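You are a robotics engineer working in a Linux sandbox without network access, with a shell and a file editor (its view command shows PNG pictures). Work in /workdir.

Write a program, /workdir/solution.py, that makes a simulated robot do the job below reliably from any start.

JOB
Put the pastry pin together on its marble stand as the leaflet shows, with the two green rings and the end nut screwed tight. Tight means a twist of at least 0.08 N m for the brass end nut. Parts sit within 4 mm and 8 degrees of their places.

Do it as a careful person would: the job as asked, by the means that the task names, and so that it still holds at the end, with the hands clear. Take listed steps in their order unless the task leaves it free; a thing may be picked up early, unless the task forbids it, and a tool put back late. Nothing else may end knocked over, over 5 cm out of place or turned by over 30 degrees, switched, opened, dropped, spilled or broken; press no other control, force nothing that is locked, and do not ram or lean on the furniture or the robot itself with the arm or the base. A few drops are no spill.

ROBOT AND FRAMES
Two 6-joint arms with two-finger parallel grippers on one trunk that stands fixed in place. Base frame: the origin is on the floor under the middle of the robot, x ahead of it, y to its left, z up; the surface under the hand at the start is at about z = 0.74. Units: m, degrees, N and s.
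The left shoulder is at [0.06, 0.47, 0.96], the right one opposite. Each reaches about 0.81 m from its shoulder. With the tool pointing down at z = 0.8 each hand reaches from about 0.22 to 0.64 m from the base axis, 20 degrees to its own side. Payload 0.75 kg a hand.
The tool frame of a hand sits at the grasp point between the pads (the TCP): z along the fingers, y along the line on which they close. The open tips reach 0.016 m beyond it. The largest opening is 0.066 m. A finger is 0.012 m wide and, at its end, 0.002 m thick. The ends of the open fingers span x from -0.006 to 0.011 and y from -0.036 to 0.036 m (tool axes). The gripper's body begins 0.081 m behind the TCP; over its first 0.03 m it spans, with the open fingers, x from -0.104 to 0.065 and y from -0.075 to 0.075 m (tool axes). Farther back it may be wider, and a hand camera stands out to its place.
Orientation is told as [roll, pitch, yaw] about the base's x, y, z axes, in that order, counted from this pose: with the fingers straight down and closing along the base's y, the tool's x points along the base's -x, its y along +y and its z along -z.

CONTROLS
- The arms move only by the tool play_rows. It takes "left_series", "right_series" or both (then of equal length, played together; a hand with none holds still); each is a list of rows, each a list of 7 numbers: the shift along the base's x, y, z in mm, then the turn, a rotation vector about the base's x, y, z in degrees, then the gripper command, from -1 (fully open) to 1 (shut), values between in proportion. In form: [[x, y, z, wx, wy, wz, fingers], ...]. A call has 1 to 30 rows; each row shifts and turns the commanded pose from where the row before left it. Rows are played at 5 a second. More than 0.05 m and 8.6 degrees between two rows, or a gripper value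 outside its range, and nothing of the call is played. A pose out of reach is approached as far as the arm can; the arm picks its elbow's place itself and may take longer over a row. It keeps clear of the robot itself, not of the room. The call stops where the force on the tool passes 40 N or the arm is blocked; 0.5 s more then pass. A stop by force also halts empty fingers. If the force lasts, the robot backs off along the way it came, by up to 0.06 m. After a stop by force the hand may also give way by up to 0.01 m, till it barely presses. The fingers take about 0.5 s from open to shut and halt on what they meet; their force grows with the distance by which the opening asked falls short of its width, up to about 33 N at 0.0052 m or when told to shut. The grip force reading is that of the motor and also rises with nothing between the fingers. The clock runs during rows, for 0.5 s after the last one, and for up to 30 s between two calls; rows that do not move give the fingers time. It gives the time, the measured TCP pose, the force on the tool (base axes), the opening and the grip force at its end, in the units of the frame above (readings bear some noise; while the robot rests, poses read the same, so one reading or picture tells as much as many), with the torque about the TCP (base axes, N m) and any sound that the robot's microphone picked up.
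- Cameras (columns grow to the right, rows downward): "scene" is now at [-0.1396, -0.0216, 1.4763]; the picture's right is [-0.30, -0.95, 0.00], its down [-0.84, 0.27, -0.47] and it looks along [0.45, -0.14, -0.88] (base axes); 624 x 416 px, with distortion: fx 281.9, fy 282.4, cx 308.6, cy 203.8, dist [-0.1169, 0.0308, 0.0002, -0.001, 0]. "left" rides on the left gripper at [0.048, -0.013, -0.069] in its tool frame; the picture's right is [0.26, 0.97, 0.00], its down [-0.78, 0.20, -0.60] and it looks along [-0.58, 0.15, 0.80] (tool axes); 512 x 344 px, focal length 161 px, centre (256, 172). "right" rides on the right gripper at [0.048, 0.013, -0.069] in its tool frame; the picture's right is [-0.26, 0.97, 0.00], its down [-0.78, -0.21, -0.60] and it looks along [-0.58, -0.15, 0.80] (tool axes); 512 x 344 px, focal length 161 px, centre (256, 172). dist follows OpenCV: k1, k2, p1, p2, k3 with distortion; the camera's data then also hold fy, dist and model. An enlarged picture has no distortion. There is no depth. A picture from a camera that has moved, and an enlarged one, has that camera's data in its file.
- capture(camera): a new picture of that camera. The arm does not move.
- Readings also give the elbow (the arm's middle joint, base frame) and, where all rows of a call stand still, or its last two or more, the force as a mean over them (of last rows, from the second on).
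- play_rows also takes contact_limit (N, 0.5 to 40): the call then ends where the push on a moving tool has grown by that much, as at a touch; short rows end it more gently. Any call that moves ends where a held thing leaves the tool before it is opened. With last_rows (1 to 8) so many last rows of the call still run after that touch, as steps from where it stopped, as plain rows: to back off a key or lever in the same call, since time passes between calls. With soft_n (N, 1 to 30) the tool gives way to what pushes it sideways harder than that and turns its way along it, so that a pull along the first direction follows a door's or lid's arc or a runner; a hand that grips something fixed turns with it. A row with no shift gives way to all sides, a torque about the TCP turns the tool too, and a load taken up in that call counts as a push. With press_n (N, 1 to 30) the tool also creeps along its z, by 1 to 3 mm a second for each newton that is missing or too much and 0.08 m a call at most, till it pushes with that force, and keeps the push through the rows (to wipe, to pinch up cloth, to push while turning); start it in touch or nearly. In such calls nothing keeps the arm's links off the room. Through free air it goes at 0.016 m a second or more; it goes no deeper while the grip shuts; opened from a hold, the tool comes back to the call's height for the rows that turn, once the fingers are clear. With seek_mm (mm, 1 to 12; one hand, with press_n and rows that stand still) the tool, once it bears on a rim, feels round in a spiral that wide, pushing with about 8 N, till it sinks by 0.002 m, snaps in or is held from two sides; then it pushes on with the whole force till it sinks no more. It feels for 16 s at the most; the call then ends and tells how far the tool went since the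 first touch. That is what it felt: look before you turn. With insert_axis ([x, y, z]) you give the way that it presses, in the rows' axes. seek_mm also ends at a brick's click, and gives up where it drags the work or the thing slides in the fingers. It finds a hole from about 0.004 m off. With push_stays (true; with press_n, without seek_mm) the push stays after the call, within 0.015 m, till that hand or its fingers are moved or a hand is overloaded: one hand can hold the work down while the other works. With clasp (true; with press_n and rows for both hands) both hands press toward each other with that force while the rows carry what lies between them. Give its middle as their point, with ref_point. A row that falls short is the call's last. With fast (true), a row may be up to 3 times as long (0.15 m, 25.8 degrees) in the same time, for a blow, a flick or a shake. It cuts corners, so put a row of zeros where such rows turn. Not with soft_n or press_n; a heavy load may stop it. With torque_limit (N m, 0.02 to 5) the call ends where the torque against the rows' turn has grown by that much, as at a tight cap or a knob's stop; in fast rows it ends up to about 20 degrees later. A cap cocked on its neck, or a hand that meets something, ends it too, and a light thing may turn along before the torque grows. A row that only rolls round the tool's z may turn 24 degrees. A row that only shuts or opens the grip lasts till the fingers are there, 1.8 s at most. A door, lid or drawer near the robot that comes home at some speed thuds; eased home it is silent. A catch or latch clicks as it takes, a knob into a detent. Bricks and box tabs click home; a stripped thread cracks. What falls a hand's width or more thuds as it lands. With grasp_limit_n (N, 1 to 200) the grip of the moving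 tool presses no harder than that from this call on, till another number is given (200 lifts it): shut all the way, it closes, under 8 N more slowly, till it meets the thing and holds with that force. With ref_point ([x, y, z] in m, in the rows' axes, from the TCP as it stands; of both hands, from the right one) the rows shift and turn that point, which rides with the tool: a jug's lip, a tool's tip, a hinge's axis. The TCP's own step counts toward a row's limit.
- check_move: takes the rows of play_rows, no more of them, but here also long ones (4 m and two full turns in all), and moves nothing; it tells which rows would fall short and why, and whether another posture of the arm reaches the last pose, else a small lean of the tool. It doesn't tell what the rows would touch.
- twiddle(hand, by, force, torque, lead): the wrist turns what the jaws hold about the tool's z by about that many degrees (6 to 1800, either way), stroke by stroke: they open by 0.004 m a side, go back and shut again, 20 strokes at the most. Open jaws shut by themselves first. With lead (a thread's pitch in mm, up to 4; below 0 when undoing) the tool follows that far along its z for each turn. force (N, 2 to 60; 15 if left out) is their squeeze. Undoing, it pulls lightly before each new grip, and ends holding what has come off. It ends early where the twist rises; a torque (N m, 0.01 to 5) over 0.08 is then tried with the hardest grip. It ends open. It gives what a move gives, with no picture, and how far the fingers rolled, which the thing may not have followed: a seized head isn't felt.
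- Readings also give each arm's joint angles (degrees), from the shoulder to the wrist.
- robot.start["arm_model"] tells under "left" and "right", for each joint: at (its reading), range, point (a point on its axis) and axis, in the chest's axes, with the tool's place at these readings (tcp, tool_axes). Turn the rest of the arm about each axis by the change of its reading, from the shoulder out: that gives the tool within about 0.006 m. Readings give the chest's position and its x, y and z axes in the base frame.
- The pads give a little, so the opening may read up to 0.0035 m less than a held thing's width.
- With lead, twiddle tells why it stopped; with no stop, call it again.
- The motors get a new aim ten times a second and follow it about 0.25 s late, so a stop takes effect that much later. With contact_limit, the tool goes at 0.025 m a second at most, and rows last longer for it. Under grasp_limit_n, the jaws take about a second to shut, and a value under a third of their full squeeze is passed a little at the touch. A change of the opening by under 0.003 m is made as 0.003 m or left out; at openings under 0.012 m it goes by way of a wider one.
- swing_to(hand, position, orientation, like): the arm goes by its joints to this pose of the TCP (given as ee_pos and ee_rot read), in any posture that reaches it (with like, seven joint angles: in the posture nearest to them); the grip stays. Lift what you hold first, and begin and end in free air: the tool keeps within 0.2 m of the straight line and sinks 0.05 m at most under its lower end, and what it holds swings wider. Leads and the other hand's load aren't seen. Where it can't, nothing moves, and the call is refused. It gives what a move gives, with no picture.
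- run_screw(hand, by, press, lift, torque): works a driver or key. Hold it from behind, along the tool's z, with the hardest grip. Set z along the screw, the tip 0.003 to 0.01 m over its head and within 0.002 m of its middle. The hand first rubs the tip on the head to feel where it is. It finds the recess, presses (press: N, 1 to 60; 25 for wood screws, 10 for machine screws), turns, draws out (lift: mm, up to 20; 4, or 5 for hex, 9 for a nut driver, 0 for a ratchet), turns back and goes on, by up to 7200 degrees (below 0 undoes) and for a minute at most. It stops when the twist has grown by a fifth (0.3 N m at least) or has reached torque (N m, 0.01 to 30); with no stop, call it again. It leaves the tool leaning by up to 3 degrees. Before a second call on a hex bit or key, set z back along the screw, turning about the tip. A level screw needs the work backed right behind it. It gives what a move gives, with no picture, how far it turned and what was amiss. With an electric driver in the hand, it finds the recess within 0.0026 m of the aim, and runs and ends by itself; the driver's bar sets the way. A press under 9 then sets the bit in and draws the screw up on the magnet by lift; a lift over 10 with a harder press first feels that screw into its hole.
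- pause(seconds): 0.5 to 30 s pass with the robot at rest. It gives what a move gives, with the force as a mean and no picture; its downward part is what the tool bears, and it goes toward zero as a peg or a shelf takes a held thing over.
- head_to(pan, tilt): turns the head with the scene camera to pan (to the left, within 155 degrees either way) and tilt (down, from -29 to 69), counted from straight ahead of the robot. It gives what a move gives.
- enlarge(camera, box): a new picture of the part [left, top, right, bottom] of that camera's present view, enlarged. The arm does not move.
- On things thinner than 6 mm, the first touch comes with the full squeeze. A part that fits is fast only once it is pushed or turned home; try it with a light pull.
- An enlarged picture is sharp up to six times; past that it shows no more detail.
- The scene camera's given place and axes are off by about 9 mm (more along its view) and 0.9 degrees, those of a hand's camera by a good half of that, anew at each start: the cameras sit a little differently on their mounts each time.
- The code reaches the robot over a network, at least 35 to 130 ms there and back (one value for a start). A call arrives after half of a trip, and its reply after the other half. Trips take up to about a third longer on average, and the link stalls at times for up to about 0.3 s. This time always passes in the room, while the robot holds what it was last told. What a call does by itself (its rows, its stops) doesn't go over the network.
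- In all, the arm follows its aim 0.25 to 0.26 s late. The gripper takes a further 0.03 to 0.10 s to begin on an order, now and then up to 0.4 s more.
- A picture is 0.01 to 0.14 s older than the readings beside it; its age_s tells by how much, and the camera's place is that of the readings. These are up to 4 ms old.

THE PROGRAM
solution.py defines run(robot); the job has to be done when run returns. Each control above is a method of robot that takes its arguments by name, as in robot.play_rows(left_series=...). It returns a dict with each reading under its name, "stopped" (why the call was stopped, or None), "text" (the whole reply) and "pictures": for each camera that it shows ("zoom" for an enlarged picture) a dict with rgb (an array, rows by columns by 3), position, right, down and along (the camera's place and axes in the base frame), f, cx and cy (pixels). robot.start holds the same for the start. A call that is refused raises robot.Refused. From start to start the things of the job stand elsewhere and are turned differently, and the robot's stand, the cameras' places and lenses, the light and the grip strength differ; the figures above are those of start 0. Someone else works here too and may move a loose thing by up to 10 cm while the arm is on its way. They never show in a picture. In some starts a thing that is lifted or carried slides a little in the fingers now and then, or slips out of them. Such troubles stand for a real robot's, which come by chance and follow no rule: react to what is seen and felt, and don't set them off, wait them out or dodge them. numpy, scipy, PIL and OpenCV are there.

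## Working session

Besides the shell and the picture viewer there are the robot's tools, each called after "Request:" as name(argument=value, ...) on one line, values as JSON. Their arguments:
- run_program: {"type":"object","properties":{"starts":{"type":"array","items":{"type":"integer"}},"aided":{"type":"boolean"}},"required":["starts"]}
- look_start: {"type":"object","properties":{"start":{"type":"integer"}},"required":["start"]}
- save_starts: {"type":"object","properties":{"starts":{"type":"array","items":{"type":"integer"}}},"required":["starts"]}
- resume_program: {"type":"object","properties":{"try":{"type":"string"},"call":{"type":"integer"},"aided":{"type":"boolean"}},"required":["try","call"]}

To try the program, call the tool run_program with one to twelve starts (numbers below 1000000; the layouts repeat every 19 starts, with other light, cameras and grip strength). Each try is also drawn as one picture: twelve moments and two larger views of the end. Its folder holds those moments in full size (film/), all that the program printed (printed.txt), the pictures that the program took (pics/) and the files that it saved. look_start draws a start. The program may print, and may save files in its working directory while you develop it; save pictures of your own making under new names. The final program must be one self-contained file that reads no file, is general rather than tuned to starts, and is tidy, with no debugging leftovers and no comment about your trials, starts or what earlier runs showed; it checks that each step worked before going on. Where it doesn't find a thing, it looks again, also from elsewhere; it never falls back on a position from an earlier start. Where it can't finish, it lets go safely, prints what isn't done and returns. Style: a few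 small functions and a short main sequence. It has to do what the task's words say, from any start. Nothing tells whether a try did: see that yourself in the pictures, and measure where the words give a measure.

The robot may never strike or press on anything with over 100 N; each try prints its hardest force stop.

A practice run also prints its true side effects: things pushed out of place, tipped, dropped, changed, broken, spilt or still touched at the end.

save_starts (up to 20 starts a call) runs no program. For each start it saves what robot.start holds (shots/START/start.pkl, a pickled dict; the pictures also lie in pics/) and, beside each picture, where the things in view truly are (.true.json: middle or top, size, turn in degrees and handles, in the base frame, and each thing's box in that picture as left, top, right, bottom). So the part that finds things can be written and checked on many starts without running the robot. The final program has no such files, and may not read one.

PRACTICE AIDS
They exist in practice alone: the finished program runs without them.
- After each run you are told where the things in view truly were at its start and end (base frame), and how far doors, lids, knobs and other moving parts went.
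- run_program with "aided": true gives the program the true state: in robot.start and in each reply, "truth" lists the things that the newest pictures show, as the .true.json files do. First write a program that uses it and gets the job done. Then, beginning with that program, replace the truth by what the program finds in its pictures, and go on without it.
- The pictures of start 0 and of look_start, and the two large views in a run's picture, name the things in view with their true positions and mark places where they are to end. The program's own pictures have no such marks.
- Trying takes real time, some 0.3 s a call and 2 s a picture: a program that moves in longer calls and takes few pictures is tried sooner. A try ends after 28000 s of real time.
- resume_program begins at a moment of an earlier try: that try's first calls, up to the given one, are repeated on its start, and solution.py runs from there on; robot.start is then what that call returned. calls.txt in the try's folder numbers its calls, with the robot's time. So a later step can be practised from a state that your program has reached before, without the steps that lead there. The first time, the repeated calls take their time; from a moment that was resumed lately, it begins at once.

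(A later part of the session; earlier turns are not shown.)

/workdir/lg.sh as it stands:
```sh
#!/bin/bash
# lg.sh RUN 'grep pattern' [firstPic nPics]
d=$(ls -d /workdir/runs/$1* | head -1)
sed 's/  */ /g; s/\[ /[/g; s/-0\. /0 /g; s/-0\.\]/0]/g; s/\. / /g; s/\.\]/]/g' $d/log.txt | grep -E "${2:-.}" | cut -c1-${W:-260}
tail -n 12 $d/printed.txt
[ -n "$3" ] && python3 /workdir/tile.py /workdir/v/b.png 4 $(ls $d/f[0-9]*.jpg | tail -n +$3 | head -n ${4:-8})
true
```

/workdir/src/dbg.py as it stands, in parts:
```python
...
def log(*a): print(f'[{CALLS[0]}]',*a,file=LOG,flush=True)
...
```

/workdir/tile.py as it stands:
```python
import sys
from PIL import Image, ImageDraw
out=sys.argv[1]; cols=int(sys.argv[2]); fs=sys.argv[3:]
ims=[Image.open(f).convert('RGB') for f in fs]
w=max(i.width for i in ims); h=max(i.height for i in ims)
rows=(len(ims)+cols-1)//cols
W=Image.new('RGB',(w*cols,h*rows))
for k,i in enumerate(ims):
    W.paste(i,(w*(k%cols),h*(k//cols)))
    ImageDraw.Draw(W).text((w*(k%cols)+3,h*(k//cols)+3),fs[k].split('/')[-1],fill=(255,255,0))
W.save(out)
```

Request:
run_program(starts=[127,125,111,100,110,108,200,201,202,203,204,205], aided=true)

```text
start 127: the program ran to its end; ended at 1281 s after 644 calls; force stops 0; side effects: none; picture: runs/054_start127/film.png
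truly, at the start (base frame, m): marble pin stand middle [0.568, -0.005, 0.762], turned 99.0 degrees; pin barrel middle [0.466, 0.035, 0.781], turned -179.0 degrees; green gauge ring middle [0.542, 0.11, 0.744], turned 89.0 degrees; green gauge ring middle [0.486, -0.217, 0.744], turned -167.0 degrees; handled axle middle [0.399, -0.017, 0.766], turned 87.0 degrees; loose pin handle middle [0.452, 0.235, 0.775], turned -152.0 degrees; brass end nut middle [0.362, 0.23, 0.749], turned 49.0 degrees; tamarind ball middle [0.49, 0.367, 0.755], turned -97.0 degrees; notched rest middle [0.437, -0.016, 0.754], turned -89.0 degrees; orange gauge ring middle [0.575, 0.265, 0.744], turned -90.0 degrees; coconut tart middle [0.49, 0.443, 0.751], turned -97.0 degrees; coconut tart middle [0.575, 0.367, 0.751], turned -90.0 degrees; orange gauge ring middle [0.575, -0.195, 0.744], turned -90.0 degrees; coconut drop middle [0.575, 0.443, 0.754], turned -90.0 degrees; pink coconut square middle [0.66, 0.367, 0.754], turned -83.0 degrees
truly, at the end (base frame, m): marble pin stand middle [0.57, -0.005, 0.762], turned 98.0 degrees; pin barrel middle [0.57, -0.005, 0.79], turned -20.0 degrees; green gauge ring middle [0.581, -0.089, 0.789], turned 8.0 degrees; green gauge ring middle [0.559, 0.079, 0.789], turned -172.0 degrees; handled axle middle [0.569, -0.001, 0.789], turned -172.0 degrees; loose pin handle middle [0.553, 0.119, 0.788], turned 8.0 degrees; brass end nut middle [0.547, 0.163, 0.789], turned 8.0 degrees; short divider middle [0.402, 0.625, 0.759], turned -90.0 degrees; coconut tart middle [0.49, 0.443, 0.751], turned -97.0 degrees; short divider middle [0.431, 0.625, 0.759], turned -90.0 degrees; tamarind ball middle [0.49, 0.367, 0.755], turned -97.0 degrees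; short divider middle [0.46, 0.625, 0.759], turned -90.0 degrees; divider rack middle [0.46, 0.625, 0.747], turned -90.0 degrees; long divider middle [0.489, 0.625, 0.759], turned -90.0 degrees; long divider middle [0.518, 0.625, 0.759], turned -90.0 degrees; coconut drop middle [0.575, 0.443, 0.754], turned -90.0 degrees
While trying to fit the left ring: dropped on purpose.
While trying to fit the left ring: the left arm was stopped: stopped in row 5 (left hand): the held thing left the tool; the commanded pose is now the measured one.
The pin is together; the nut took a twist of 0.26 N m.

start 125: the program ran to its end; ended at 1104 s after 524 calls; force stops 0; side effects: none; picture: runs/054_start125/film.png
truly, at the start (base frame, m): marble pin stand middle [0.473, -0.015, 0.762], turned -91.0 degrees; pin barrel middle [0.388, 0.011, 0.781], turned 180.0 degrees; green gauge ring middle [0.492, -0.164, 0.744], turned -72.0 degrees; green gauge ring middle [0.307, -0.31, 0.744], turned -132.0 degrees; handled axle middle [0.319, -0.038, 0.766], turned 85.0 degrees; loose pin handle middle [0.4, 0.18, 0.775], turned -62.0 degrees; brass end nut middle [0.486, 0.127, 0.749], turned -176.0 degrees; notched rest middle [0.357, -0.039, 0.754], turned -91.0 degrees; orange gauge ring middle [0.475, 0.215, 0.744], turned -90.0 degrees; orange gauge ring middle [0.475, -0.245, 0.744], turned -90.0 degrees; tamarind ball middle [0.39, 0.317, 0.755], turned -97.0 degrees; coconut tart middle [0.475, 0.317, 0.751], turned -90.0 degrees; coconut tart middle [0.39, 0.393, 0.751], turned -97.0 degrees; pink coconut square middle [0.56, 0.317, 0.754], turned -83.0 degrees; pastry pin leaflet middle [0.673, 0.009, 0.873], turned -86.0 degrees; coconut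 drop middle [0.475, 0.393, 0.754], turned -90.0 degrees
truly, at the end (base frame, m): marble pin stand middle [0.473, -0.015, 0.762], turned -91.0 degrees; pin barrel middle [0.473, -0.015, 0.79], turned -1.0 degrees; green gauge ring middle [0.471, -0.099, 0.789], turned 179.0 degrees; green gauge ring middle [0.475, 0.07, 0.789], turned -1.0 degrees; handled axle middle [0.473, -0.01, 0.789], turned -1.0 degrees; loose pin handle middle [0.476, 0.111, 0.788], turned -1.0 degrees; brass end nut middle [0.476, 0.155, 0.789], turned -1.0 degrees; short divider middle [0.302, 0.575, 0.759], turned -90.0 degrees; short divider middle [0.331, 0.575, 0.759], turned -90.0 degrees; short divider middle [0.36, 0.575, 0.759], turned -90.0 degrees; coconut tart middle [0.39, 0.393, 0.751], turned -97.0 degrees; long divider middle [0.389, 0.575, 0.759], turned -90.0 degrees; divider rack middle [0.36, 0.575, 0.747], turned -90.0 degrees; long divider middle [0.418, 0.575, 0.759], turned -90.0 degrees; tamarind ball middle [0.39, 0.317, 0.755], turned -97.0 degrees; coconut drop middle [0.475, 0.393, 0.754], turned -90.0 degrees
While trying to move the end nut aside: the end nut is not where it was.
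While trying to lay the barrel on the stand: dropped on purpose.
The pin is together; the nut took a twist of 0.27 N m.

start 111: the program ran to its end; ended at 1195 s after 602 calls; force stops 2, the hardest at 40 N; side effects: sweet8 was pushed out of place; picture: runs/054_start111/film.png
truly, at the start (base frame, m): marble pin stand middle [0.51, 0.004, 0.762], turned -92.0 degrees; pin barrel middle [0.422, -0.028, 0.781], turned -179.0 degrees; green gauge ring middle [0.526, -0.207, 0.744], turned -86.0 degrees; green gauge ring middle [0.359, -0.321, 0.744], turned -109.0 degrees; handled axle middle [0.355, -0.079, 0.766], turned 87.0 degrees; loose pin handle middle [0.448, 0.202, 0.775], turned -141.0 degrees; brass end nut middle [0.389, 0.168, 0.749], turned -24.0 degrees; notched rest middle [0.393, -0.079, 0.754], turned -89.0 degrees; orange gauge ring middle [0.525, -0.295, 0.744], turned -90.0 degrees; tamarind ball middle [0.44, 0.267, 0.755], turned -97.0 degrees; orange gauge ring middle [0.525, 0.165, 0.744], turned -90.0 degrees; coconut tart middle [0.525, 0.267, 0.751], turned -90.0 degrees; coconut tart middle [0.44, 0.343, 0.751], turned -97.0 degrees; pastry pin leaflet middle [0.679, -0.075, 0.873], turned -90.0 degrees; coconut drop middle [0.525, 0.343, 0.754], turned -90.0 degrees; pink coconut square middle [0.61, 0.267, 0.754], turned -83.0 degrees
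truly, at the end (base frame, m): marble pin stand middle [0.51, 0.004, 0.762], turned -92.0 degrees; pin barrel middle [0.51, 0.003, 0.79], turned -2.0 degrees; green gauge ring middle [0.508, -0.082, 0.789], turned 178.0 degrees; green gauge ring middle [0.513, 0.087, 0.789], turned -2.0 degrees; handled axle middle [0.51, 0.007, 0.789], turned -2.0 degrees; loose pin handle middle [0.514, 0.128, 0.788], turned 178.0 degrees; brass end nut middle [0.516, 0.172, 0.789], turned 178.0 degrees; short divider middle [0.352, 0.525, 0.759], turned -90.0 degrees; short divider middle [0.381, 0.525, 0.759], turned -90.0 degrees; short divider middle [0.41, 0.525, 0.759], turned -90.0 degrees; long divider middle [0.439, 0.525, 0.759], turned -90.0 degrees; divider rack middle [0.41, 0.525, 0.747], turned -90.0 degrees; long divider middle [0.468, 0.525, 0.759], turned -90.0 degrees; coconut tart middle [0.484, 0.378, 0.751], turned 172.0 degrees; tamarind ball middle [0.44, 0.262, 0.755], turned -95.0 degrees; coconut drop middle [0.541, 0.354, 0.754], turned -91.0 degrees
While trying to fit the loose handle: dropped on purpose.
While trying to fit the loose handle: the left arm was stopped: stopped in row 6 (left hand): the force on the tool passed its limit at 40 N (the readings are from after the stop); the commanded pose is now the measured one.
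While trying to fit the loose handle: the left arm was stopped: stopped in row 5 (left hand): the force on the tool passed its limit at 40 N (the readings are from after the stop); the commanded pose is now the measured one.
The pin is together; the nut took a twist of 0.22 N m.

start 100: the program ran to its end; ended at 1191 s after 581 calls; force stops 0; side effects: none; picture: runs/054_start100/film.png
truly, at the start (base frame, m): marble pin stand middle [0.468, 0.091, 0.762], turned -95.0 degrees; pin barrel middle [0.372, 0.109, 0.781], turned -176.0 degrees; green gauge ring middle [0.485, -0.054, 0.744], turned -105.0 degrees; green gauge ring middle [0.326, -0.17, 0.744], turned 179.0 degrees; handled axle middle [0.307, 0.056, 0.766], turned 89.0 degrees; loose pin handle middle [0.312, 0.263, 0.775], turned 17.0 degrees; brass end nut middle [0.487, 0.245, 0.749], turned -21.0 degrees; orange gauge ring middle [0.475, -0.145, 0.744], turned -90.0 degrees; notched rest middle [0.345, 0.058, 0.754], turned -87.0 degrees; pastry pin leaflet middle [0.649, 0.046, 0.873], turned -87.0 degrees; orange gauge ring middle [0.475, 0.315, 0.744], turned -90.0 degrees; tamarind ball middle [0.39, 0.417, 0.755], turned -97.0 degrees; coconut tart middle [0.475, 0.417, 0.751], turned -90.0 degrees
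truly, at the end (base frame, m): marble pin stand middle [0.468, 0.092, 0.762], turned -94.0 degrees; pin barrel middle [0.468, 0.092, 0.79], turned 177.0 degrees; green gauge ring middle [0.462, 0.007, 0.789], turned 176.0 degrees; green gauge ring middle [0.474, 0.176, 0.789], turned 176.0 degrees; handled axle middle [0.468, 0.096, 0.789], turned -1.0 degrees; loose pin handle middle [0.477, 0.217, 0.788], turned -4.0 degrees; brass end nut middle [0.48, 0.261, 0.789], turned -4.0 degrees; coconut tart middle [0.39, 0.493, 0.751], turned -97.0 degrees; tamarind ball middle [0.39, 0.417, 0.755], turned -97.0 degrees; coconut drop middle [0.475, 0.493, 0.754], turned -90.0 degrees; coconut tart middle [0.475, 0.417, 0.751], turned -90.0 degrees; short divider middle [0.302, 0.675, 0.759], turned -90.0 degrees; short divider middle [0.331, 0.675, 0.759], turned -90.0 degrees; short divider middle [0.36, 0.675, 0.759], turned -90.0 degrees; long divider middle [0.389, 0.675, 0.759], turned -90.0 degrees; divider rack middle [0.36, 0.675, 0.747], turned -90.0 degrees
While trying to screw the nut tight: dropped on purpose.
The pin is together; the nut took a twist of 0.18 N m.

start 110: the program ran to its end; ended at 1380 s after 715 calls; force stops 0; side effects: none; picture: runs/054_start110/film.png
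truly, at the start (base frame, m): marble pin stand middle [0.511, 0.069, 0.762], turned -88.0 degrees; pin barrel middle [0.426, 0.111, 0.781], turned -179.0 degrees; green gauge ring middle [0.46, -0.1, 0.744], turned -82.0 degrees; green gauge ring middle [0.351, -0.168, 0.744], turned 116.0 degrees; handled axle middle [0.359, 0.06, 0.766], turned 87.0 degrees; loose pin handle middle [0.456, 0.267, 0.775], turned 141.0 degrees; brass end nut middle [0.37, 0.279, 0.749], turned -41.0 degrees; tamarind ball middle [0.44, 0.367, 0.755], turned -97.0 degrees; orange gauge ring middle [0.525, -0.195, 0.744], turned -90.0 degrees; orange gauge ring middle [0.525, 0.265, 0.744], turned -90.0 degrees; coconut tart middle [0.525, 0.367, 0.751], turned -90.0 degrees; notched rest middle [0.397, 0.061, 0.754], turned -89.0 degrees; coconut tart middle [0.44, 0.443, 0.751], turned -97.0 degrees; coconut drop middle [0.525, 0.443, 0.754], turned -90.0 degrees; pink coconut square middle [0.61, 0.367, 0.754], turned -83.0 degrees; pink coconut square middle [0.61, 0.443, 0.754], turned -83.0 degrees
truly, at the end (base frame, m): marble pin stand middle [0.514, 0.069, 0.762], turned -90.0 degrees; pin barrel middle [0.514, 0.07, 0.79], turned 0.0 degrees; green gauge ring middle [0.513, 0.155, 0.789], turned 0.0 degrees; green gauge ring middle [0.514, -0.014, 0.789], turned -180.0 degrees; handled axle middle [0.514, 0.075, 0.789], turned -180.0 degrees; loose pin handle middle [0.513, 0.196, 0.788], turned 0.0 degrees; brass end nut middle [0.513, 0.24, 0.789], turned -180.0 degrees; coconut tart middle [0.44, 0.443, 0.751], turned -97.0 degrees; short divider middle [0.352, 0.625, 0.759], turned -90.0 degrees; short divider middle [0.381, 0.625, 0.759], turned -90.0 degrees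; tamarind ball middle [0.44, 0.367, 0.755], turned -97.0 degrees; short divider middle [0.41, 0.625, 0.759], turned -90.0 degrees; long divider middle [0.439, 0.625, 0.759], turned -90.0 degrees; divider rack middle [0.41, 0.625, 0.747], turned -90.0 degrees; long divider middle [0.468, 0.625, 0.759], turned -90.0 degrees; coconut drop middle [0.525, 0.443, 0.754], turned -90.0 degrees
While trying to lay the barrel on the stand: dropped on purpose.
While trying to fit the left ring: the green ring has not gone onto its seat.
While trying to fit the left ring: the green ring has not gone onto its seat.
While trying to fit the left ring: the green ring has not gone onto its seat.
The pin is together; the nut took a twist of 0.22 N m.

start 108: the program ran to its end; ended at 1235 s after 649 calls; force stops 0; side effects: none; picture: runs/054_start108/film.png
truly, at the start (base frame, m): marble pin stand middle [0.568, -0.005, 0.762], turned 99.0 degrees; pin barrel middle [0.466, 0.035, 0.781], turned -179.0 degrees; green gauge ring middle [0.542, 0.11, 0.744], turned 89.0 degrees; green gauge ring middle [0.486, -0.217, 0.744], turned -167.0 degrees; handled axle middle [0.399, -0.017, 0.766], turned 87.0 degrees; loose pin handle middle [0.452, 0.235, 0.775], turned -152.0 degrees; brass end nut middle [0.362, 0.23, 0.749], turned 49.0 degrees; notched rest middle [0.437, -0.016, 0.754], turned -89.0 degrees; tamarind ball middle [0.49, 0.367, 0.755], turned -97.0 degrees; orange gauge ring middle [0.575, 0.265, 0.744], turned -90.0 degrees; coconut tart middle [0.49, 0.443, 0.751], turned -97.0 degrees; coconut tart middle [0.575, 0.367, 0.751], turned -90.0 degrees; orange gauge ring middle [0.575, -0.195, 0.744], turned -90.0 degrees; coconut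 drop middle [0.575, 0.443, 0.754], turned -90.0 degrees
truly, at the end (base frame, m): marble pin stand middle [0.569, -0.005, 0.762], turned 99.0 degrees; pin barrel middle [0.569, -0.004, 0.79], turned 137.0 degrees; green gauge ring middle [0.556, 0.08, 0.789], turned 9.0 degrees; green gauge ring middle [0.582, -0.087, 0.789], turned -171.0 degrees; handled axle middle [0.568, 0.0, 0.789], turned -171.0 degrees; loose pin handle middle [0.473, 0.303, 0.775], turned 69.0 degrees; brass end nut middle [0.362, 0.23, 0.749], turned 49.0 degrees; short divider middle [0.402, 0.625, 0.759], turned -90.0 degrees; coconut tart middle [0.49, 0.443, 0.751], turned -97.0 degrees; short divider middle [0.431, 0.625, 0.759], turned -90.0 degrees; tamarind ball middle [0.49, 0.367, 0.755], turned -97.0 degrees; short divider middle [0.46, 0.625, 0.759], turned -90.0 degrees; divider rack middle [0.46, 0.625, 0.747], turned -90.0 degrees; long divider middle [0.489, 0.625, 0.759], turned -90.0 degrees; long divider middle [0.518, 0.625, 0.759], turned -90.0 degrees; coconut drop middle [0.575, 0.443, 0.754], turned -90.0 degrees
While trying to fit the loose handle: dropped on purpose.
While trying to fit the loose handle: the loose handle is not where it was.
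While trying to fit the loose handle: the loose handle is not where it was.
While trying to fit the loose handle: the loose handle is not where it was.
While trying to fit the loose handle: the loose handle is not where it was.
While trying to fit the loose handle: the loose handle is not where it was.
While trying to fit the loose handle: the loose handle is not where it was.
While trying to fit the loose handle: the loose handle is not where it was.
While trying to fit the axle: the loose handle is not found.
While trying to fit the loose handle: the loose handle is not where it was.
While trying to fit the loose handle: the loose handle is not where it was.
While trying to fit the loose handle: the loose handle is not where it was.
Not done: fit the loose handle, and the steps after it.

start 200: the program ran to its end; ended at 1110 s after 545 calls; force stops 0; side effects: none; picture: runs/054_start200/film.png
truly, at the start (base frame, m): marble pin stand middle [0.478, 0.08, 0.762], turned -90.0 degrees; pin barrel middle [0.379, 0.141, 0.781], turned -177.0 degrees; green gauge ring middle [0.519, -0.072, 0.744], turned 97.0 degrees; green gauge ring middle [0.36, -0.176, 0.744], turned 152.0 degrees; handled axle middle [0.314, 0.087, 0.766], turned 89.0 degrees; loose pin handle middle [0.396, 0.306, 0.775], turned -25.0 degrees; brass end nut middle [0.502, 0.253, 0.749], turned -170.0 degrees; orange gauge ring middle [0.475, 0.315, 0.744], turned -90.0 degrees; tamarind ball middle [0.39, 0.417, 0.755], turned -97.0 degrees; coconut tart middle [0.475, 0.417, 0.751], turned -90.0 degrees; notched rest middle [0.352, 0.089, 0.754], turned -87.0 degrees; pink coconut square middle [0.56, 0.417, 0.754], turned -83.0 degrees; coconut tart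 middle [0.39, 0.493, 0.751], turned -97.0 degrees; coconut drop middle [0.475, 0.493, 0.754], turned -90.0 degrees; orange gauge ring middle [0.475, -0.145, 0.744], turned -90.0 degrees; pink coconut square middle [0.56, 0.493, 0.754], turned -83.0 degrees
truly, at the end (base frame, m): marble pin stand middle [0.478, 0.08, 0.762], turned -90.0 degrees; pin barrel middle [0.478, 0.08, 0.79], turned 0.0 degrees; green gauge ring middle [0.479, -0.005, 0.789], turned 0.0 degrees; green gauge ring middle [0.478, 0.164, 0.789], turned -180.0 degrees; handled axle middle [0.478, 0.085, 0.789], turned -180.0 degrees; loose pin handle middle [0.477, 0.206, 0.788], turned 0.0 degrees; brass end nut middle [0.477, 0.25, 0.789], turned -180.0 degrees; coconut tart middle [0.39, 0.493, 0.751], turned -97.0 degrees; tamarind ball middle [0.39, 0.417, 0.755], turned -97.0 degrees; coconut drop middle [0.475, 0.493, 0.754], turned -90.0 degrees; coconut tart middle [0.475, 0.417, 0.751], turned -90.0 degrees; short divider middle [0.331, 0.675, 0.759], turned -90.0 degrees; short divider middle [0.302, 0.675, 0.759], turned -90.0 degrees; short divider middle [0.36, 0.675, 0.759], turned -90.0 degrees; long divider middle [0.389, 0.675, 0.759], turned -90.0 degrees; divider rack middle [0.36, 0.675, 0.747], turned -90.0 degrees
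While trying to fit the left ring: the green ring is not where it was.
The pin is together; the nut took a twist of 0.17 N m.

start 201: the program ran to its end; ended at 1070 s after 502 calls; force stops 0; side effects: none; picture: runs/054_start201/film.png
truly, at the start (base frame, m): marble pin stand middle [0.473, -0.015, 0.762], turned -91.0 degrees; pin barrel middle [0.388, 0.011, 0.781], turned 180.0 degrees; green gauge ring middle [0.492, -0.164, 0.744], turned -72.0 degrees; green gauge ring middle [0.307, -0.31, 0.744], turned -132.0 degrees; handled axle middle [0.319, -0.038, 0.766], turned 85.0 degrees; loose pin handle middle [0.4, 0.18, 0.775], turned -62.0 degrees; brass end nut middle [0.486, 0.127, 0.749], turned -176.0 degrees; orange gauge ring middle [0.475, -0.245, 0.744], turned -90.0 degrees; notched rest middle [0.357, -0.039, 0.754], turned -91.0 degrees; pastry pin leaflet middle [0.673, 0.009, 0.873], turned -86.0 degrees; orange gauge ring middle [0.475, 0.215, 0.744], turned -90.0 degrees; tamarind ball middle [0.39, 0.317, 0.755], turned -97.0 degrees; coconut tart middle [0.475, 0.317, 0.751], turned -90.0 degrees
truly, at the end (base frame, m): marble pin stand middle [0.473, -0.015, 0.762], turned -91.0 degrees; pin barrel middle [0.473, -0.017, 0.79], turned -170.0 degrees; green gauge ring middle [0.471, -0.103, 0.789], turned -1.0 degrees; green gauge ring middle [0.475, 0.068, 0.789], turned -1.0 degrees; handled axle middle [0.473, -0.013, 0.789], turned -1.0 degrees; loose pin handle middle [0.476, 0.108, 0.788], turned -1.0 degrees; brass end nut middle [0.476, 0.152, 0.789], turned -1.0 degrees; short divider middle [0.302, 0.575, 0.759], turned -90.0 degrees; short divider middle [0.331, 0.575, 0.759], turned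 -90.0 degrees; short divider middle [0.36, 0.575, 0.759], turned -90.0 degrees; coconut tart middle [0.39, 0.393, 0.751], turned -97.0 degrees; long divider middle [0.389, 0.575, 0.759], turned -90.0 degrees; divider rack middle [0.36, 0.575, 0.747], turned -90.0 degrees; long divider middle [0.418, 0.575, 0.759], turned -90.0 degrees; tamarind ball middle [0.39, 0.317, 0.755], turned -97.0 degrees; coconut drop middle [0.475, 0.393, 0.754], turned -90.0 degrees
The pin is together; the nut took a twist of 0.26 N m.

start 202: the program ran to its end; ended at 1051 s after 501 calls; force stops 0; side effects: none; picture: runs/054_start202/film.png
truly, at the start (base frame, m): marble pin stand middle [0.468, -0.023, 0.762], turned -88.0 degrees; pin barrel middle [0.371, 0.082, 0.781], turned -177.0 degrees; green gauge ring middle [0.471, -0.153, 0.744], turned 129.0 degrees; green gauge ring middle [0.371, -0.23, 0.744], turned -34.0 degrees; handled axle middle [0.305, 0.028, 0.766], turned 89.0 degrees; loose pin handle middle [0.41, 0.237, 0.775], turned 77.0 degrees; brass end nut middle [0.453, 0.107, 0.749], turned -120.0 degrees; notched rest middle [0.343, 0.03, 0.754], turned -87.0 degrees; orange gauge ring middle [0.475, 0.215, 0.744], turned -90.0 degrees; tamarind ball middle [0.39, 0.317, 0.755], turned -97.0 degrees; coconut tart middle [0.475, 0.317, 0.751], turned -90.0 degrees; coconut tart middle [0.39, 0.393, 0.751], turned -97.0 degrees; orange gauge ring middle [0.475, -0.245, 0.744], turned -90.0 degrees; coconut drop middle [0.475, 0.393, 0.754], turned -90.0 degrees; pink coconut square middle [0.56, 0.317, 0.754], turned -83.0 degrees; pastry pin leaflet middle [0.67, -0.045, 0.873], turned -88.0 degrees
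truly, at the end (base frame, m): marble pin stand middle [0.467, -0.023, 0.762], turned -89.0 degrees; pin barrel middle [0.467, -0.025, 0.79], turned 1.0 degrees; green gauge ring middle [0.469, -0.11, 0.789], turned 1.0 degrees; green gauge ring middle [0.465, 0.06, 0.789], turned -179.0 degrees; handled axle middle [0.467, -0.02, 0.789], turned 1.0 degrees; loose pin handle middle [0.464, 0.101, 0.788], turned 1.0 degrees; brass end nut middle [0.464, 0.145, 0.789], turned -179.0 degrees; short divider middle [0.302, 0.575, 0.759], turned -90.0 degrees; short divider middle [0.331, 0.575, 0.759], turned -90.0 degrees; short divider middle [0.36, 0.575, 0.759], turned -90.0 degrees; long divider middle [0.389, 0.575, 0.759], turned -90.0 degrees; coconut tart middle [0.39, 0.393, 0.751], turned -97.0 degrees; divider rack middle [0.36, 0.575, 0.747], turned -90.0 degrees; long divider middle [0.418, 0.575, 0.759], turned -90.0 degrees; tamarind ball middle [0.39, 0.317, 0.755], turned -97.0 degrees; coconut drop middle [0.475, 0.393, 0.754], turned -90.0 degrees
The pin is together; the nut took a twist of 0.20 N m.

start 203: the program ran to its end; ended at 1166 s after 599 calls; force stops 0; side effects: none; picture: runs/054_start203/film.png
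truly, at the start (base frame, m): marble pin stand middle [0.568, -0.005, 0.762], turned 99.0 degrees; pin barrel middle [0.466, 0.035, 0.781], turned -179.0 degrees; green gauge ring middle [0.542, 0.11, 0.744], turned 89.0 degrees; green gauge ring middle [0.486, -0.217, 0.744], turned -167.0 degrees; handled axle middle [0.399, -0.017, 0.766], turned 87.0 degrees; loose pin handle middle [0.452, 0.235, 0.775], turned -152.0 degrees; brass end nut middle [0.362, 0.23, 0.749], turned 49.0 degrees; notched rest middle [0.437, -0.016, 0.754], turned -89.0 degrees; orange gauge ring middle [0.575, -0.195, 0.744], turned -90.0 degrees; tamarind ball middle [0.49, 0.367, 0.755], turned -97.0 degrees; orange gauge ring middle [0.575, 0.265, 0.744], turned -90.0 degrees; coconut tart middle [0.575, 0.367, 0.751], turned -90.0 degrees; pastry pin leaflet middle [0.747, -0.033, 0.873], turned -94.0 degrees; coconut tart middle [0.49, 0.443, 0.751], turned -97.0 degrees
truly, at the end (base frame, m): marble pin stand middle [0.569, -0.006, 0.762], turned 99.0 degrees; pin barrel middle [0.569, -0.007, 0.79], turned -41.0 degrees; green gauge ring middle [0.556, 0.077, 0.789], turned -171.0 degrees; green gauge ring middle [0.583, -0.09, 0.789], turned -171.0 degrees; handled axle middle [0.568, -0.002, 0.789], turned -171.0 degrees; loose pin handle middle [0.549, 0.118, 0.788], turned -171.0 degrees; brass end nut middle [0.542, 0.161, 0.789], turned 9.0 degrees; short divider middle [0.402, 0.625, 0.759], turned -90.0 degrees; coconut tart middle [0.49, 0.443, 0.751], turned -97.0 degrees; short divider middle [0.431, 0.625, 0.759], turned -90.0 degrees; tamarind ball middle [0.49, 0.367, 0.755], turned -97.0 degrees; short divider middle [0.46, 0.625, 0.759], turned -90.0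 degrees; divider rack middle [0.46, 0.625, 0.747], turned -90.0 degrees; long divider middle [0.489, 0.625, 0.759], turned -90.0 degrees; long divider middle [0.518, 0.625, 0.759], turned -90.0 degrees; coconut drop middle [0.575, 0.443, 0.754], turned -90.0 degrees
While trying to move the loose handle aside: the loose handle is not where it was.
While trying to fit the loose handle: the loose handle has not gone onto its seat.
The pin is together; the nut took a twist of 0.30 N m.

start 204: the program ran to its end; ended at 970 s after 477 calls; force stops 0; side effects: none; picture: runs/054_start204/film.png
truly, at the start (base frame, m): marble pin stand middle [0.466, 0.027, 0.762], turned -84.0 degrees; pin barrel middle [0.362, 0.078, 0.781], turned -177.0 degrees; green gauge ring middle [0.409, -0.093, 0.744], turned -85.0 degrees; green gauge ring middle [0.35, -0.197, 0.744], turned 74.0 degrees; handled axle middle [0.296, 0.026, 0.766], turned 88.0 degrees; loose pin handle middle [0.305, 0.294, 0.775], turned -99.0 degrees; brass end nut middle [0.427, 0.156, 0.749], turned 10.0 degrees; orange gauge ring middle [0.475, -0.195, 0.744], turned -90.0 degrees; notched rest middle [0.334, 0.027, 0.754], turned -88.0 degrees; orange gauge ring middle [0.475, 0.265, 0.744], turned -90.0 degrees; tamarind ball middle [0.39, 0.367, 0.755], turned -97.0 degrees; coconut tart middle [0.475, 0.367, 0.751], turned -90.0 degrees; pastry pin leaflet middle [0.665, 0.051, 0.873], turned -81.0 degrees; coconut tart middle [0.39, 0.443, 0.751], turned -97.0 degrees; pink coconut square middle [0.56, 0.367, 0.754], turned -83.0 degrees
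truly, at the end (base frame, m): marble pin stand middle [0.466, 0.027, 0.762], turned -84.0 degrees; pin barrel middle [0.466, 0.026, 0.79], turned 6.0 degrees; green gauge ring middle [0.457, 0.111, 0.789], turned 6.0 degrees; green gauge ring middle [0.475, -0.058, 0.789], turned -174.0 degrees; handled axle middle [0.465, 0.031, 0.789], turned 6.0 degrees; loose pin handle middle [0.453, 0.151, 0.788], turned 6.0 degrees; brass end nut middle [0.449, 0.195, 0.789], turned -174.0 degrees; coconut tart middle [0.39, 0.443, 0.751], turned -97.0 degrees; tamarind ball middle [0.39, 0.367, 0.755], turned -97.0 degrees; short divider middle [0.302, 0.625, 0.759], turned -90.0 degrees; short divider middle [0.331, 0.625, 0.759], turned -90.0 degrees; short divider middle [0.36, 0.625, 0.759], turned -90.0 degrees; coconut drop middle [0.475, 0.443, 0.754], turned -90.0 degrees; long divider middle [0.389, 0.625, 0.759], turned -90.0 degrees; divider rack middle [0.36, 0.625, 0.747], turned -90.0 degrees; long divider middle [0.418, 0.625, 0.759], turned -90.0 degrees
The pin is together; the nut took a twist of 0.15 N m.

start 205: the program ran to its end; ended at 1100 s after 550 calls; force stops 0; side effects: none; picture: runs/054_start205/film.png
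truly, at the start (base frame, m): marble pin stand middle [0.511, 0.069, 0.762], turned -88.0 degrees; pin barrel middle [0.426, 0.111, 0.781], turned -179.0 degrees; green gauge ring middle [0.46, -0.101, 0.744], turned -82.0 degrees; green gauge ring middle [0.351, -0.168, 0.744], turned 116.0 degrees; handled axle middle [0.359, 0.06, 0.766], turned 87.0 degrees; loose pin handle middle [0.456, 0.267, 0.775], turned 141.0 degrees; brass end nut middle [0.37, 0.279, 0.749], turned -41.0 degrees; notched rest middle [0.397, 0.061, 0.754], turned -89.0 degrees; tamarind ball middle [0.44, 0.367, 0.755], turned -97.0 degrees; orange gauge ring middle [0.525, 0.265, 0.744], turned -90.0 degrees; orange gauge ring middle [0.525, -0.195, 0.744], turned -90.0 degrees; coconut tart middle [0.525, 0.367, 0.751], turned -90.0 degrees; coconut tart middle [0.44, 0.443, 0.751], turned -97.0 degrees; coconut drop middle [0.525, 0.443, 0.754], turned -90.0 degrees; pink coconut square middle [0.61, 0.367, 0.754], turned -83.0 degrees; pastry pin leaflet middle [0.702, 0.024, 0.873], turned -86.0 degrees
truly, at the end (base frame, m): marble pin stand middle [0.511, 0.069, 0.762], turned -87.0 degrees; pin barrel middle [0.511, 0.068, 0.79], turned 3.0 degrees; green gauge ring middle [0.507, 0.152, 0.789], turned -177.0 degrees; green gauge ring middle [0.516, -0.017, 0.789], turned -177.0 degrees; handled axle middle [0.511, 0.072, 0.789], turned -177.0 degrees; loose pin handle middle [0.504, 0.193, 0.788], turned -177.0 degrees; brass end nut middle [0.502, 0.237, 0.789], turned -177.0 degrees; coconut tart middle [0.44, 0.443, 0.751], turned -97.0 degrees; short divider middle [0.352, 0.625, 0.759], turned -90.0 degrees; short divider middle [0.381, 0.625, 0.759], turned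 -90.0 degrees; tamarind ball middle [0.44, 0.367, 0.755], turned -97.0 degrees; short divider middle [0.41, 0.625, 0.759], turned -90.0 degrees; long divider middle [0.439, 0.625, 0.759], turned -90.0 degrees; divider rack middle [0.41, 0.625, 0.747], turned -90.0 degrees; long divider middle [0.468, 0.625, 0.759], turned -90.0 degrees; coconut drop middle [0.525, 0.443, 0.754], turned -90.0 degrees
While trying to fit the loose handle: the loose handle is not where it was.
The pin is together; the nut took a twist of 0.25 N m.
```

```bash
cd /workdir && W=200 ./lg.sh 054_start110 'STEP|TROUB|SEATED|ERR|DRAG|settle left|PRESS|TRUE' | sed -n '/fit the left ring/,/fit the right ring/p' | sed 's/| axle.*//' | head -70
```

```text
[120] STEP fit the left ring real 307s
[139] settle left [1 -1.2 2.2]0.6
[141] settle left [0.5 0 0.8]0.4
[157] PRESS right [-0.8 0.2 -6.7]0.7 [-5.4, -5.9, 8.9]
[160] settle left [-0.3 0.9 0 ]0.1
[162] settle left [-0.1 -0.3 0.4]0.2
[164] ERR green ring [0.7 1.3 0.1] tilt 90 89.8
[164] TROUBLE the green ring has not gone onto its seat @ check_seated < check_seated < fit_ring < run < run < <module>
[164] SEATED green ring [-1.9 -1.6 8.1]
[175] settle left [1.3 0.3 0.7]0.4
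[185] TRUE [0.512, 0.069, 0.762] 92.0 | barrel [0 0 0] t90 | green [66 -46 216] t180 | green [169 -46 -231] t0 
[185] STEP fit the left ring real 447s
[189] settle left [-0.6 0.2 -0.4]0.3
[191] settle left [0.1 0.2 0.4]0.2
[201] PRESS right [-1.2 -0.5 -6.4]0.5 [-8.7, -7.8, 7.8]
[208] settle left [-0.2 -0.6 -1 ]0.1 [-1.4 0.2 -1 ]0.5 [1.8 -0.2 0.9]0.1 [1.1 -0.2 0.2]0.3 [-0.6 -0.4 0.5]0.4
[212] settle left [0.1 1.1 -0.8]0.3 [0.4 0.9 -0.2]0.3 [0.4 0.8 0 ]0.1
[214] ERR green ring [1.4 1.1 -0.1] tilt 90 89.9
[214] TROUBLE the green ring has not gone onto its seat @ check_seated < check_seated < fit_ring < run < run < <module>
[214] SEATED green ring [-1.5 -1.1 7.8]
[225] settle left [0 -1 -1.2]0.1
[235] TRUE no stand
[235] STEP fit the left ring real 541s
[239] settle left [-0.9 0.5 0.2]0.3
[241] settle left [-0.3 -0.2 0.4]0.2
[251] PRESS right [-0.8 -1.3 -5.9]0.2 [-10.0, -8.0, 7.8]
[254] settle left [0.5 -0.2 0 ]0.4
[256] settle left [-0.2 0.5 -0.4]0.4
[258] ERR green ring [2.8 1.9 -0.2] tilt 89 90.8
[258] TROUBLE the green ring has not gone onto its seat @ check_seated < check_seated < fit_ring < run < run < <module>
[258] SEATED green ring [-1.6 -2.3 7.8]
[270] settle left [-5.5 2 -3.2]1.5 [-1.1 0 -0.8]0.2
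[280] TRUE no stand
[280] STEP fit the left ring real 616s
[284] settle left [0.8 -1.2 0.8]0.5
[286] settle left [0.4 -0.2 0.2]0.1
[296] PRESS right [-1.9 -0.9 -6.6]0.6 [-1.5, -2.6, 8.4]
[299] settle left [-0.2 0.5 -0.2]0.2
[301] settle left [-0.5 0.1 0.2]0.3
[303] ERR green ring [0.9 0 0.1] tilt 90 90.0
[303] SEATED green ring [0.4 0.2 -0.2]
[318] TRUE [0.514, 0.069, 0.762] 90.0 | barrel [0 0 -3] t90 | green [1 -1 82] t90 | green [163 -46 -237] t0 
[318] STEP fit the right ring real 695s
While trying to fit the left ring: the green ring has not gone onto its seat.
While trying to fit the left ring: the green ring has not gone onto its seat.
While trying to fit the left ring: the green ring has not gone onto its seat.
The pin is together; the nut took a twist of 0.22 N m.
```

```bash
cd /workdir && W=200 ./lg.sh 054_start111 'STEP|TROUB|search|COURSE left|handle\[|TRUE|settle left' | sed -n '/DROP/,/screw/p' | grep -v "right\[\|scene.*handle\[" | sed 's/TRUE.*loose/TRUE loose/' | head -40;  W=200 ./lg.sh 054_start108 'STEP|TROUB|search|COURSE left|handle\[|TRUE' | sed -n '/DROP/,/screw/p' | grep -v "right\[" | sed 's/TRUE.*loose/TRUE loose/' | head -24
```

```text
[275] STEP DROP loose handle [479 284 855]
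[276] TROUBLE dropped on purpose @ follow < travel < line_up < fit_handle < run < run
[291] search scene loose handle True [477.4 287.33 758.99] [-0.93 0.34 -0.11]
[293] TRUE loose [84 -34 291] t96 | brass [127 -41 160] t0
[293] STEP fit the loose handle real 653s
[301] COURSE left rod cost 1.5 spin 270 pen 0
[302] COURSE left loose handle cost 34.2 spin 290 pen 0
[305] f066 left 0.83 left[0 0 0 0 0 0] handle[0.1 0 -0.1 0 0.3 0.5]
[310] settle left [-4.3 -0.2 -5.6]1.3 [-4.4 0.5 -5.6]1.3 [-4.1 0.9 -5.5]1.3 [-3.9 1 -5.5]1.3 [-3.9 0.9 -5.3]1.2
[311] f067 left 0.81 left[0 0 0 0 0 0] handle[0.1 0.4 -0.4 0.1 0.2 0 ]
[312] TROUBLE the left arm was stopped: stopped in row 6 (left hand): the force on the tool passed its limit at 40 N (the readings are from after the stop); the commanded pose is now the measured one 
[327] search scene loose handle True [477.8 287.17 759.05] [-0.93 0.35 -0.11]
[329] TRUE loose [84 -34 291] t96 | brass [127 -41 160] t0
[329] STEP fit the loose handle real 733s
[339] COURSE left rod cost 1.5 spin 270 pen 0
[340] COURSE left loose handle cost 33.3 spin 290 pen 0
[343] f072 left 0.86 left[0 0 0 0 0 0] handle[-0.4 0.3 -0.2 0.1 0.5 0.6]
[351] settle left [-5.5 1.8 -5.6]1.5 [-6 2.2 -5.6]1.4 [-4.5 1.6 -5.7]1.5 [-4 1.2 -5.5]1.5 [-3.7 1.2 -5.1]1.3 [-3 1.1 -5.5]0.9 [-2.7 1 -5.2]1.2 [-2.8 1 -5.2]1.1
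[352] f073 left 0.82 left[0 0 0 0 0 0] handle[0.1 0.2 -0.5 0.1 0.2 0 ]
[353] TROUBLE the left arm was stopped: stopped in row 5 (left hand): the force on the tool passed its limit at 40 N (the readings are from after the stop); the commanded pose is now the measured one 
[368] search scene loose handle True [477.76 287.43 758.91] [-0.93 0.35 -0.11]
[370] TRUE loose [84 -34 291] t96 | brass [127 -41 160] t0
[370] STEP fit the loose handle real 814s
[384] COURSE left rod cost 1.4 spin 270 pen 0
[385] COURSE left loose handle cost 33.2 spin 290 pen 0
[388] f078 left 0.87 left[0 0 0 0 0 0] handle[-0.4 0.1 -0.1 0.1 0.5 0.7]
[390] settle left [-3.1 0 -3.4]1.0 [1.6 1 -0.7]0.4
[391] f079 left 0.85 left[0 0 0 0 0 0] handle[-0.2 0 -0.6 0.1 0.3 -0.1]
[394] settle left [-4.4 -0.2 -5.1]1.2 [-4.3 -0.1 -5.3]1.2 [-4.5 -0.1 -5 ]1.2
[398] f080 left 0.86 handle[0.4 0.4 -0.3 -0.1 0.2 -0.2]
[401] settle left [-1.2 -0.5 1.1]0.4 [0.9 0.3 2.8]0.2 [-0.2 -0.2 0.1]0.2
[423] TRUE loose [1 -2 127] t90 | brass [128 -41 160] t0
[423] STEP screw the nut tight real 938s
[266] STEP DROP loose handle [560 227 883]
[267] TROUBLE dropped on purpose @ follow < travel < line_up < fit_handle < run < run
[282] search scene loose handle False [561.51 226.65 933.22] [-0.46 0.86 0.21]
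[283] search left loose handle True [597.83 447.84 740.01] [0 0 1]
[285] TRUE loose [52 -15 318] t180 | brass [172 -41 262] t0
[285] STEP fit the loose handle real 702s
[295] COURSE left rod cost 1.4 spin 280 pen 0
[296] COURSE left loose handle cost 1.1 spin 290 pen 0
[298] f065 left 0.27 left[0.1 -0.1 0.2 0 0 0 ] handle[-5.8 6.2 0 -0.1 0.1 0 ]
[299] search left loose handle False [597.83 447.84 740.01] [0 0 1]
[299] TROUBLE the loose handle is not where it was @ grasp < pick < fetch < fit_handle < run < run
[312] search scene loose handle True [578.79 441.5 759.36] [0.81 0.58 -0.08]
[314] TRUE loose [52 -15 318] t180 | brass [172 -41 262] t0
[314] STEP fit the loose handle real 797s
[322] COURSE left rod cost 16.1 spin 240 pen 15
[323] COURSE left loose handle cost 17.3 spin 280 pen 15
[326] f070 left 0.34 left[-0.4 -0.1 -0.1 0 0 0 ] handle[11.8 9 0.8 0.7 -1.2 -1.9]
[327] search left loose handle True [598.52 455.68 760.51] [-0.8 -0.6 -0.06]
[327] TROUBLE the loose handle is not where it was @ grasp < pick < fetch < fit_handle < run < run
[342] f071 scene 0.4 handle[-7.6 -6.4 -1.5 0 -0.2 1.7]
[342] search scene loose handle True [585.26 446.3 759.47] [0.92 0.39 -0.03]
[344] TRUE loose [52 -15 318] t180 | brass [172 -41 262] t0
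[344] STEP fit the loose handle real 883s
[352] COURSE left rod cost 16.1 spin 240 pen 15
```

```bash
cd /workdir && for r in 054_start203 054_start205 054_start200 054_start125; do W=150 ./lg.sh $r 'TROUB|search|TRUE|SEATED loose|ERR loose|left 0\.[0-4]' | grep -B4 -A3 "TROUBLE.*\(not where\|not gone\)" | sed 's/TRUE.*| green.*| green.*| axle/TRUE axle/' | grep -v "^\[12\]\|^\[9\]\|While"; echo; done; python3 - <<'E'
import re,glob,numpy as np
M=[]
for f in glob.glob('runs/04[89]_*/log.txt')+glob.glob('runs/054_start20*/log.txt')+glob.glob('runs/051_start1[03][56]/log.txt'):
    for l in open(f):
        if ' settle ' in l:
            v=np.array(re.findall(r'\[([^\]]*)\]',l)[-1].split(),float); M.append((np.linalg.norm(v),f[5:17],l[:6],v))
M.sort(key=lambda m:-m[0]); print(len(M)); [print(m) for m in M[:8]]
E
```

```text
[30] TRUE axle [169 -24 15] t90 | loose [77 -15
[49] TRUE axle [169 -24 15] t90 | loose [77 -15
[52] f017 left 0.07 left[-0.9 -0.4 -0.3 0 -0.1 0 ] handle[17.6 18 0 0 0 0 ]
[53] search left loose handle False [456.04 235.11 739.95] [0 0 1]
[53] TROUBLE the loose handle is not where it was @ grasp < pick < move_aside < run < run < <module>
[60] search scene loose handle True [544.7 202.19 739.99] [0 0 1]
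[61] TRUE axle [169 -24 15] t90 | loose [-6 -15
[82] search scene loose handle True [406.44 359.83 739.99] [0 0 1]
--
[155] TRUE axle [168 -24 14] t90 | loose [107 -15 3
[201] TRUE axle [168 -24 14] t90 | loose [107 -15 386
[270] TRUE axle [-1 -1 11] t90 | loose [107 -15 386] 
[298] ERR loose handle [1.3 1.8 -0.4] tilt 94 90.2
[298] TROUBLE the loose handle has not gone onto its seat @ check_seated < check_seated < fit_handle < run < run < <module>
[298] SEATED loose handle [-3.2 -3.9 -6.2]
[320] search scene loose handle True [409.65 392.68 739.99] [0 0 1]
[322] TRUE axle [1 -1 9] t90 | loose [100 -15 419] t0

[195] TRUE axle [152 -24 -1] t90 | loose [126 -15 325] 
[263] TRUE axle [0 -1 5] t90 | loose [126 -15 325] t0 
[276] f060 left 0.16 left[0.4 0.5 -0.2 0 0 0 ] handle[-3.5 -22.4 0.1 0 0 0 ]
[277] search left loose handle True [338.99 341.35 739.99] [0 0 1]
[277] TROUBLE the loose handle is not where it was @ grasp < pick < fetch < fit_handle < run < run
[292] TRUE axle [0 -1 5] t90 | loose [152 -15 277] t0 
[316] ERR loose handle [-0.5 1 0.2] tilt 90 89.7
[316] SEATED loose handle [-0.7 -0.6 -21.6]

[92] search scene end nut True [392.52 299.65 740 ] [0 0 1]
[93] TRUE axle [164 -24 7] t90 | loose [153 -1
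[122] TRUE axle [165 -24 7] t90 | loose [153 -15
[126] search right green ring True [388.09 -90.86 744.51] [0 0 1]
[126] TROUBLE the green ring is not where it was @ grasp < pick < fit_ring < run < run < <module>
[136] TRUE axle [165 -24 7] t90 | loose [153 -15 
[182] TRUE axle [165 -24 7] t90 | loose [153 -15 257
[223] TRUE axle [165 -24 7] t90 | loose [153 -15 257] t

[67] search scene loose handle True [364.22 223.21 739.99] [0 0 1]
[68] TRUE axle [154 -24 -26] t90 | loose [13
[71] f020 left 0.12 left[-0.2 -0.1 0 0 0 0 ] nd nut[14.1 8.5 0 0 0 0 ]
[72] search left end nut False [505.33 125.37 740.02] [0 0 1]
[72] TROUBLE the end nut is not where it was @ grasp < pick < move_aside < run < run < <module>
[80] search scene end nut True [418.83 147.19 740 ] [0 0 1]
[81] TRUE axle [154 -24 -26] t90 | loose [13
[93] TROUBLE dropped on purpose @ follow < travel < lay_barrel < run < run < <module>

836
(np.float64(3.023243291566195), '049_start35/', '[115] ', array([-0.8, -1.5,  2.5]))
(np.float64(2.981610303175115), '049_start36/', '[98] s', array([-0.9, -1.8,  2.2]))
(np.float64(2.949576240750525), '054_start205', '[297] ', array([0.5, 0.2, 2.9]))
(np.float64(2.8460498941515415), '051_start135', '[51] s', array([-2.4, -1.5,  0.3]))
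(np.float64(2.8142494558940574), '051_start106', '[393] ', array([0.2, 0.2, 2.8]))
(np.float64(2.808914381037628), '051_start135', '[97] s', array([0.8, 0.7, 2.6]))
(np.float64(2.7820855486487113), '049_start31/', '[269] ', array([ 2.2, -0.1,  1.7]))
(np.float64(2.758622844826744), '048_start28/', '[73] s', array([-2.4, -1.1, -0.8]))
```

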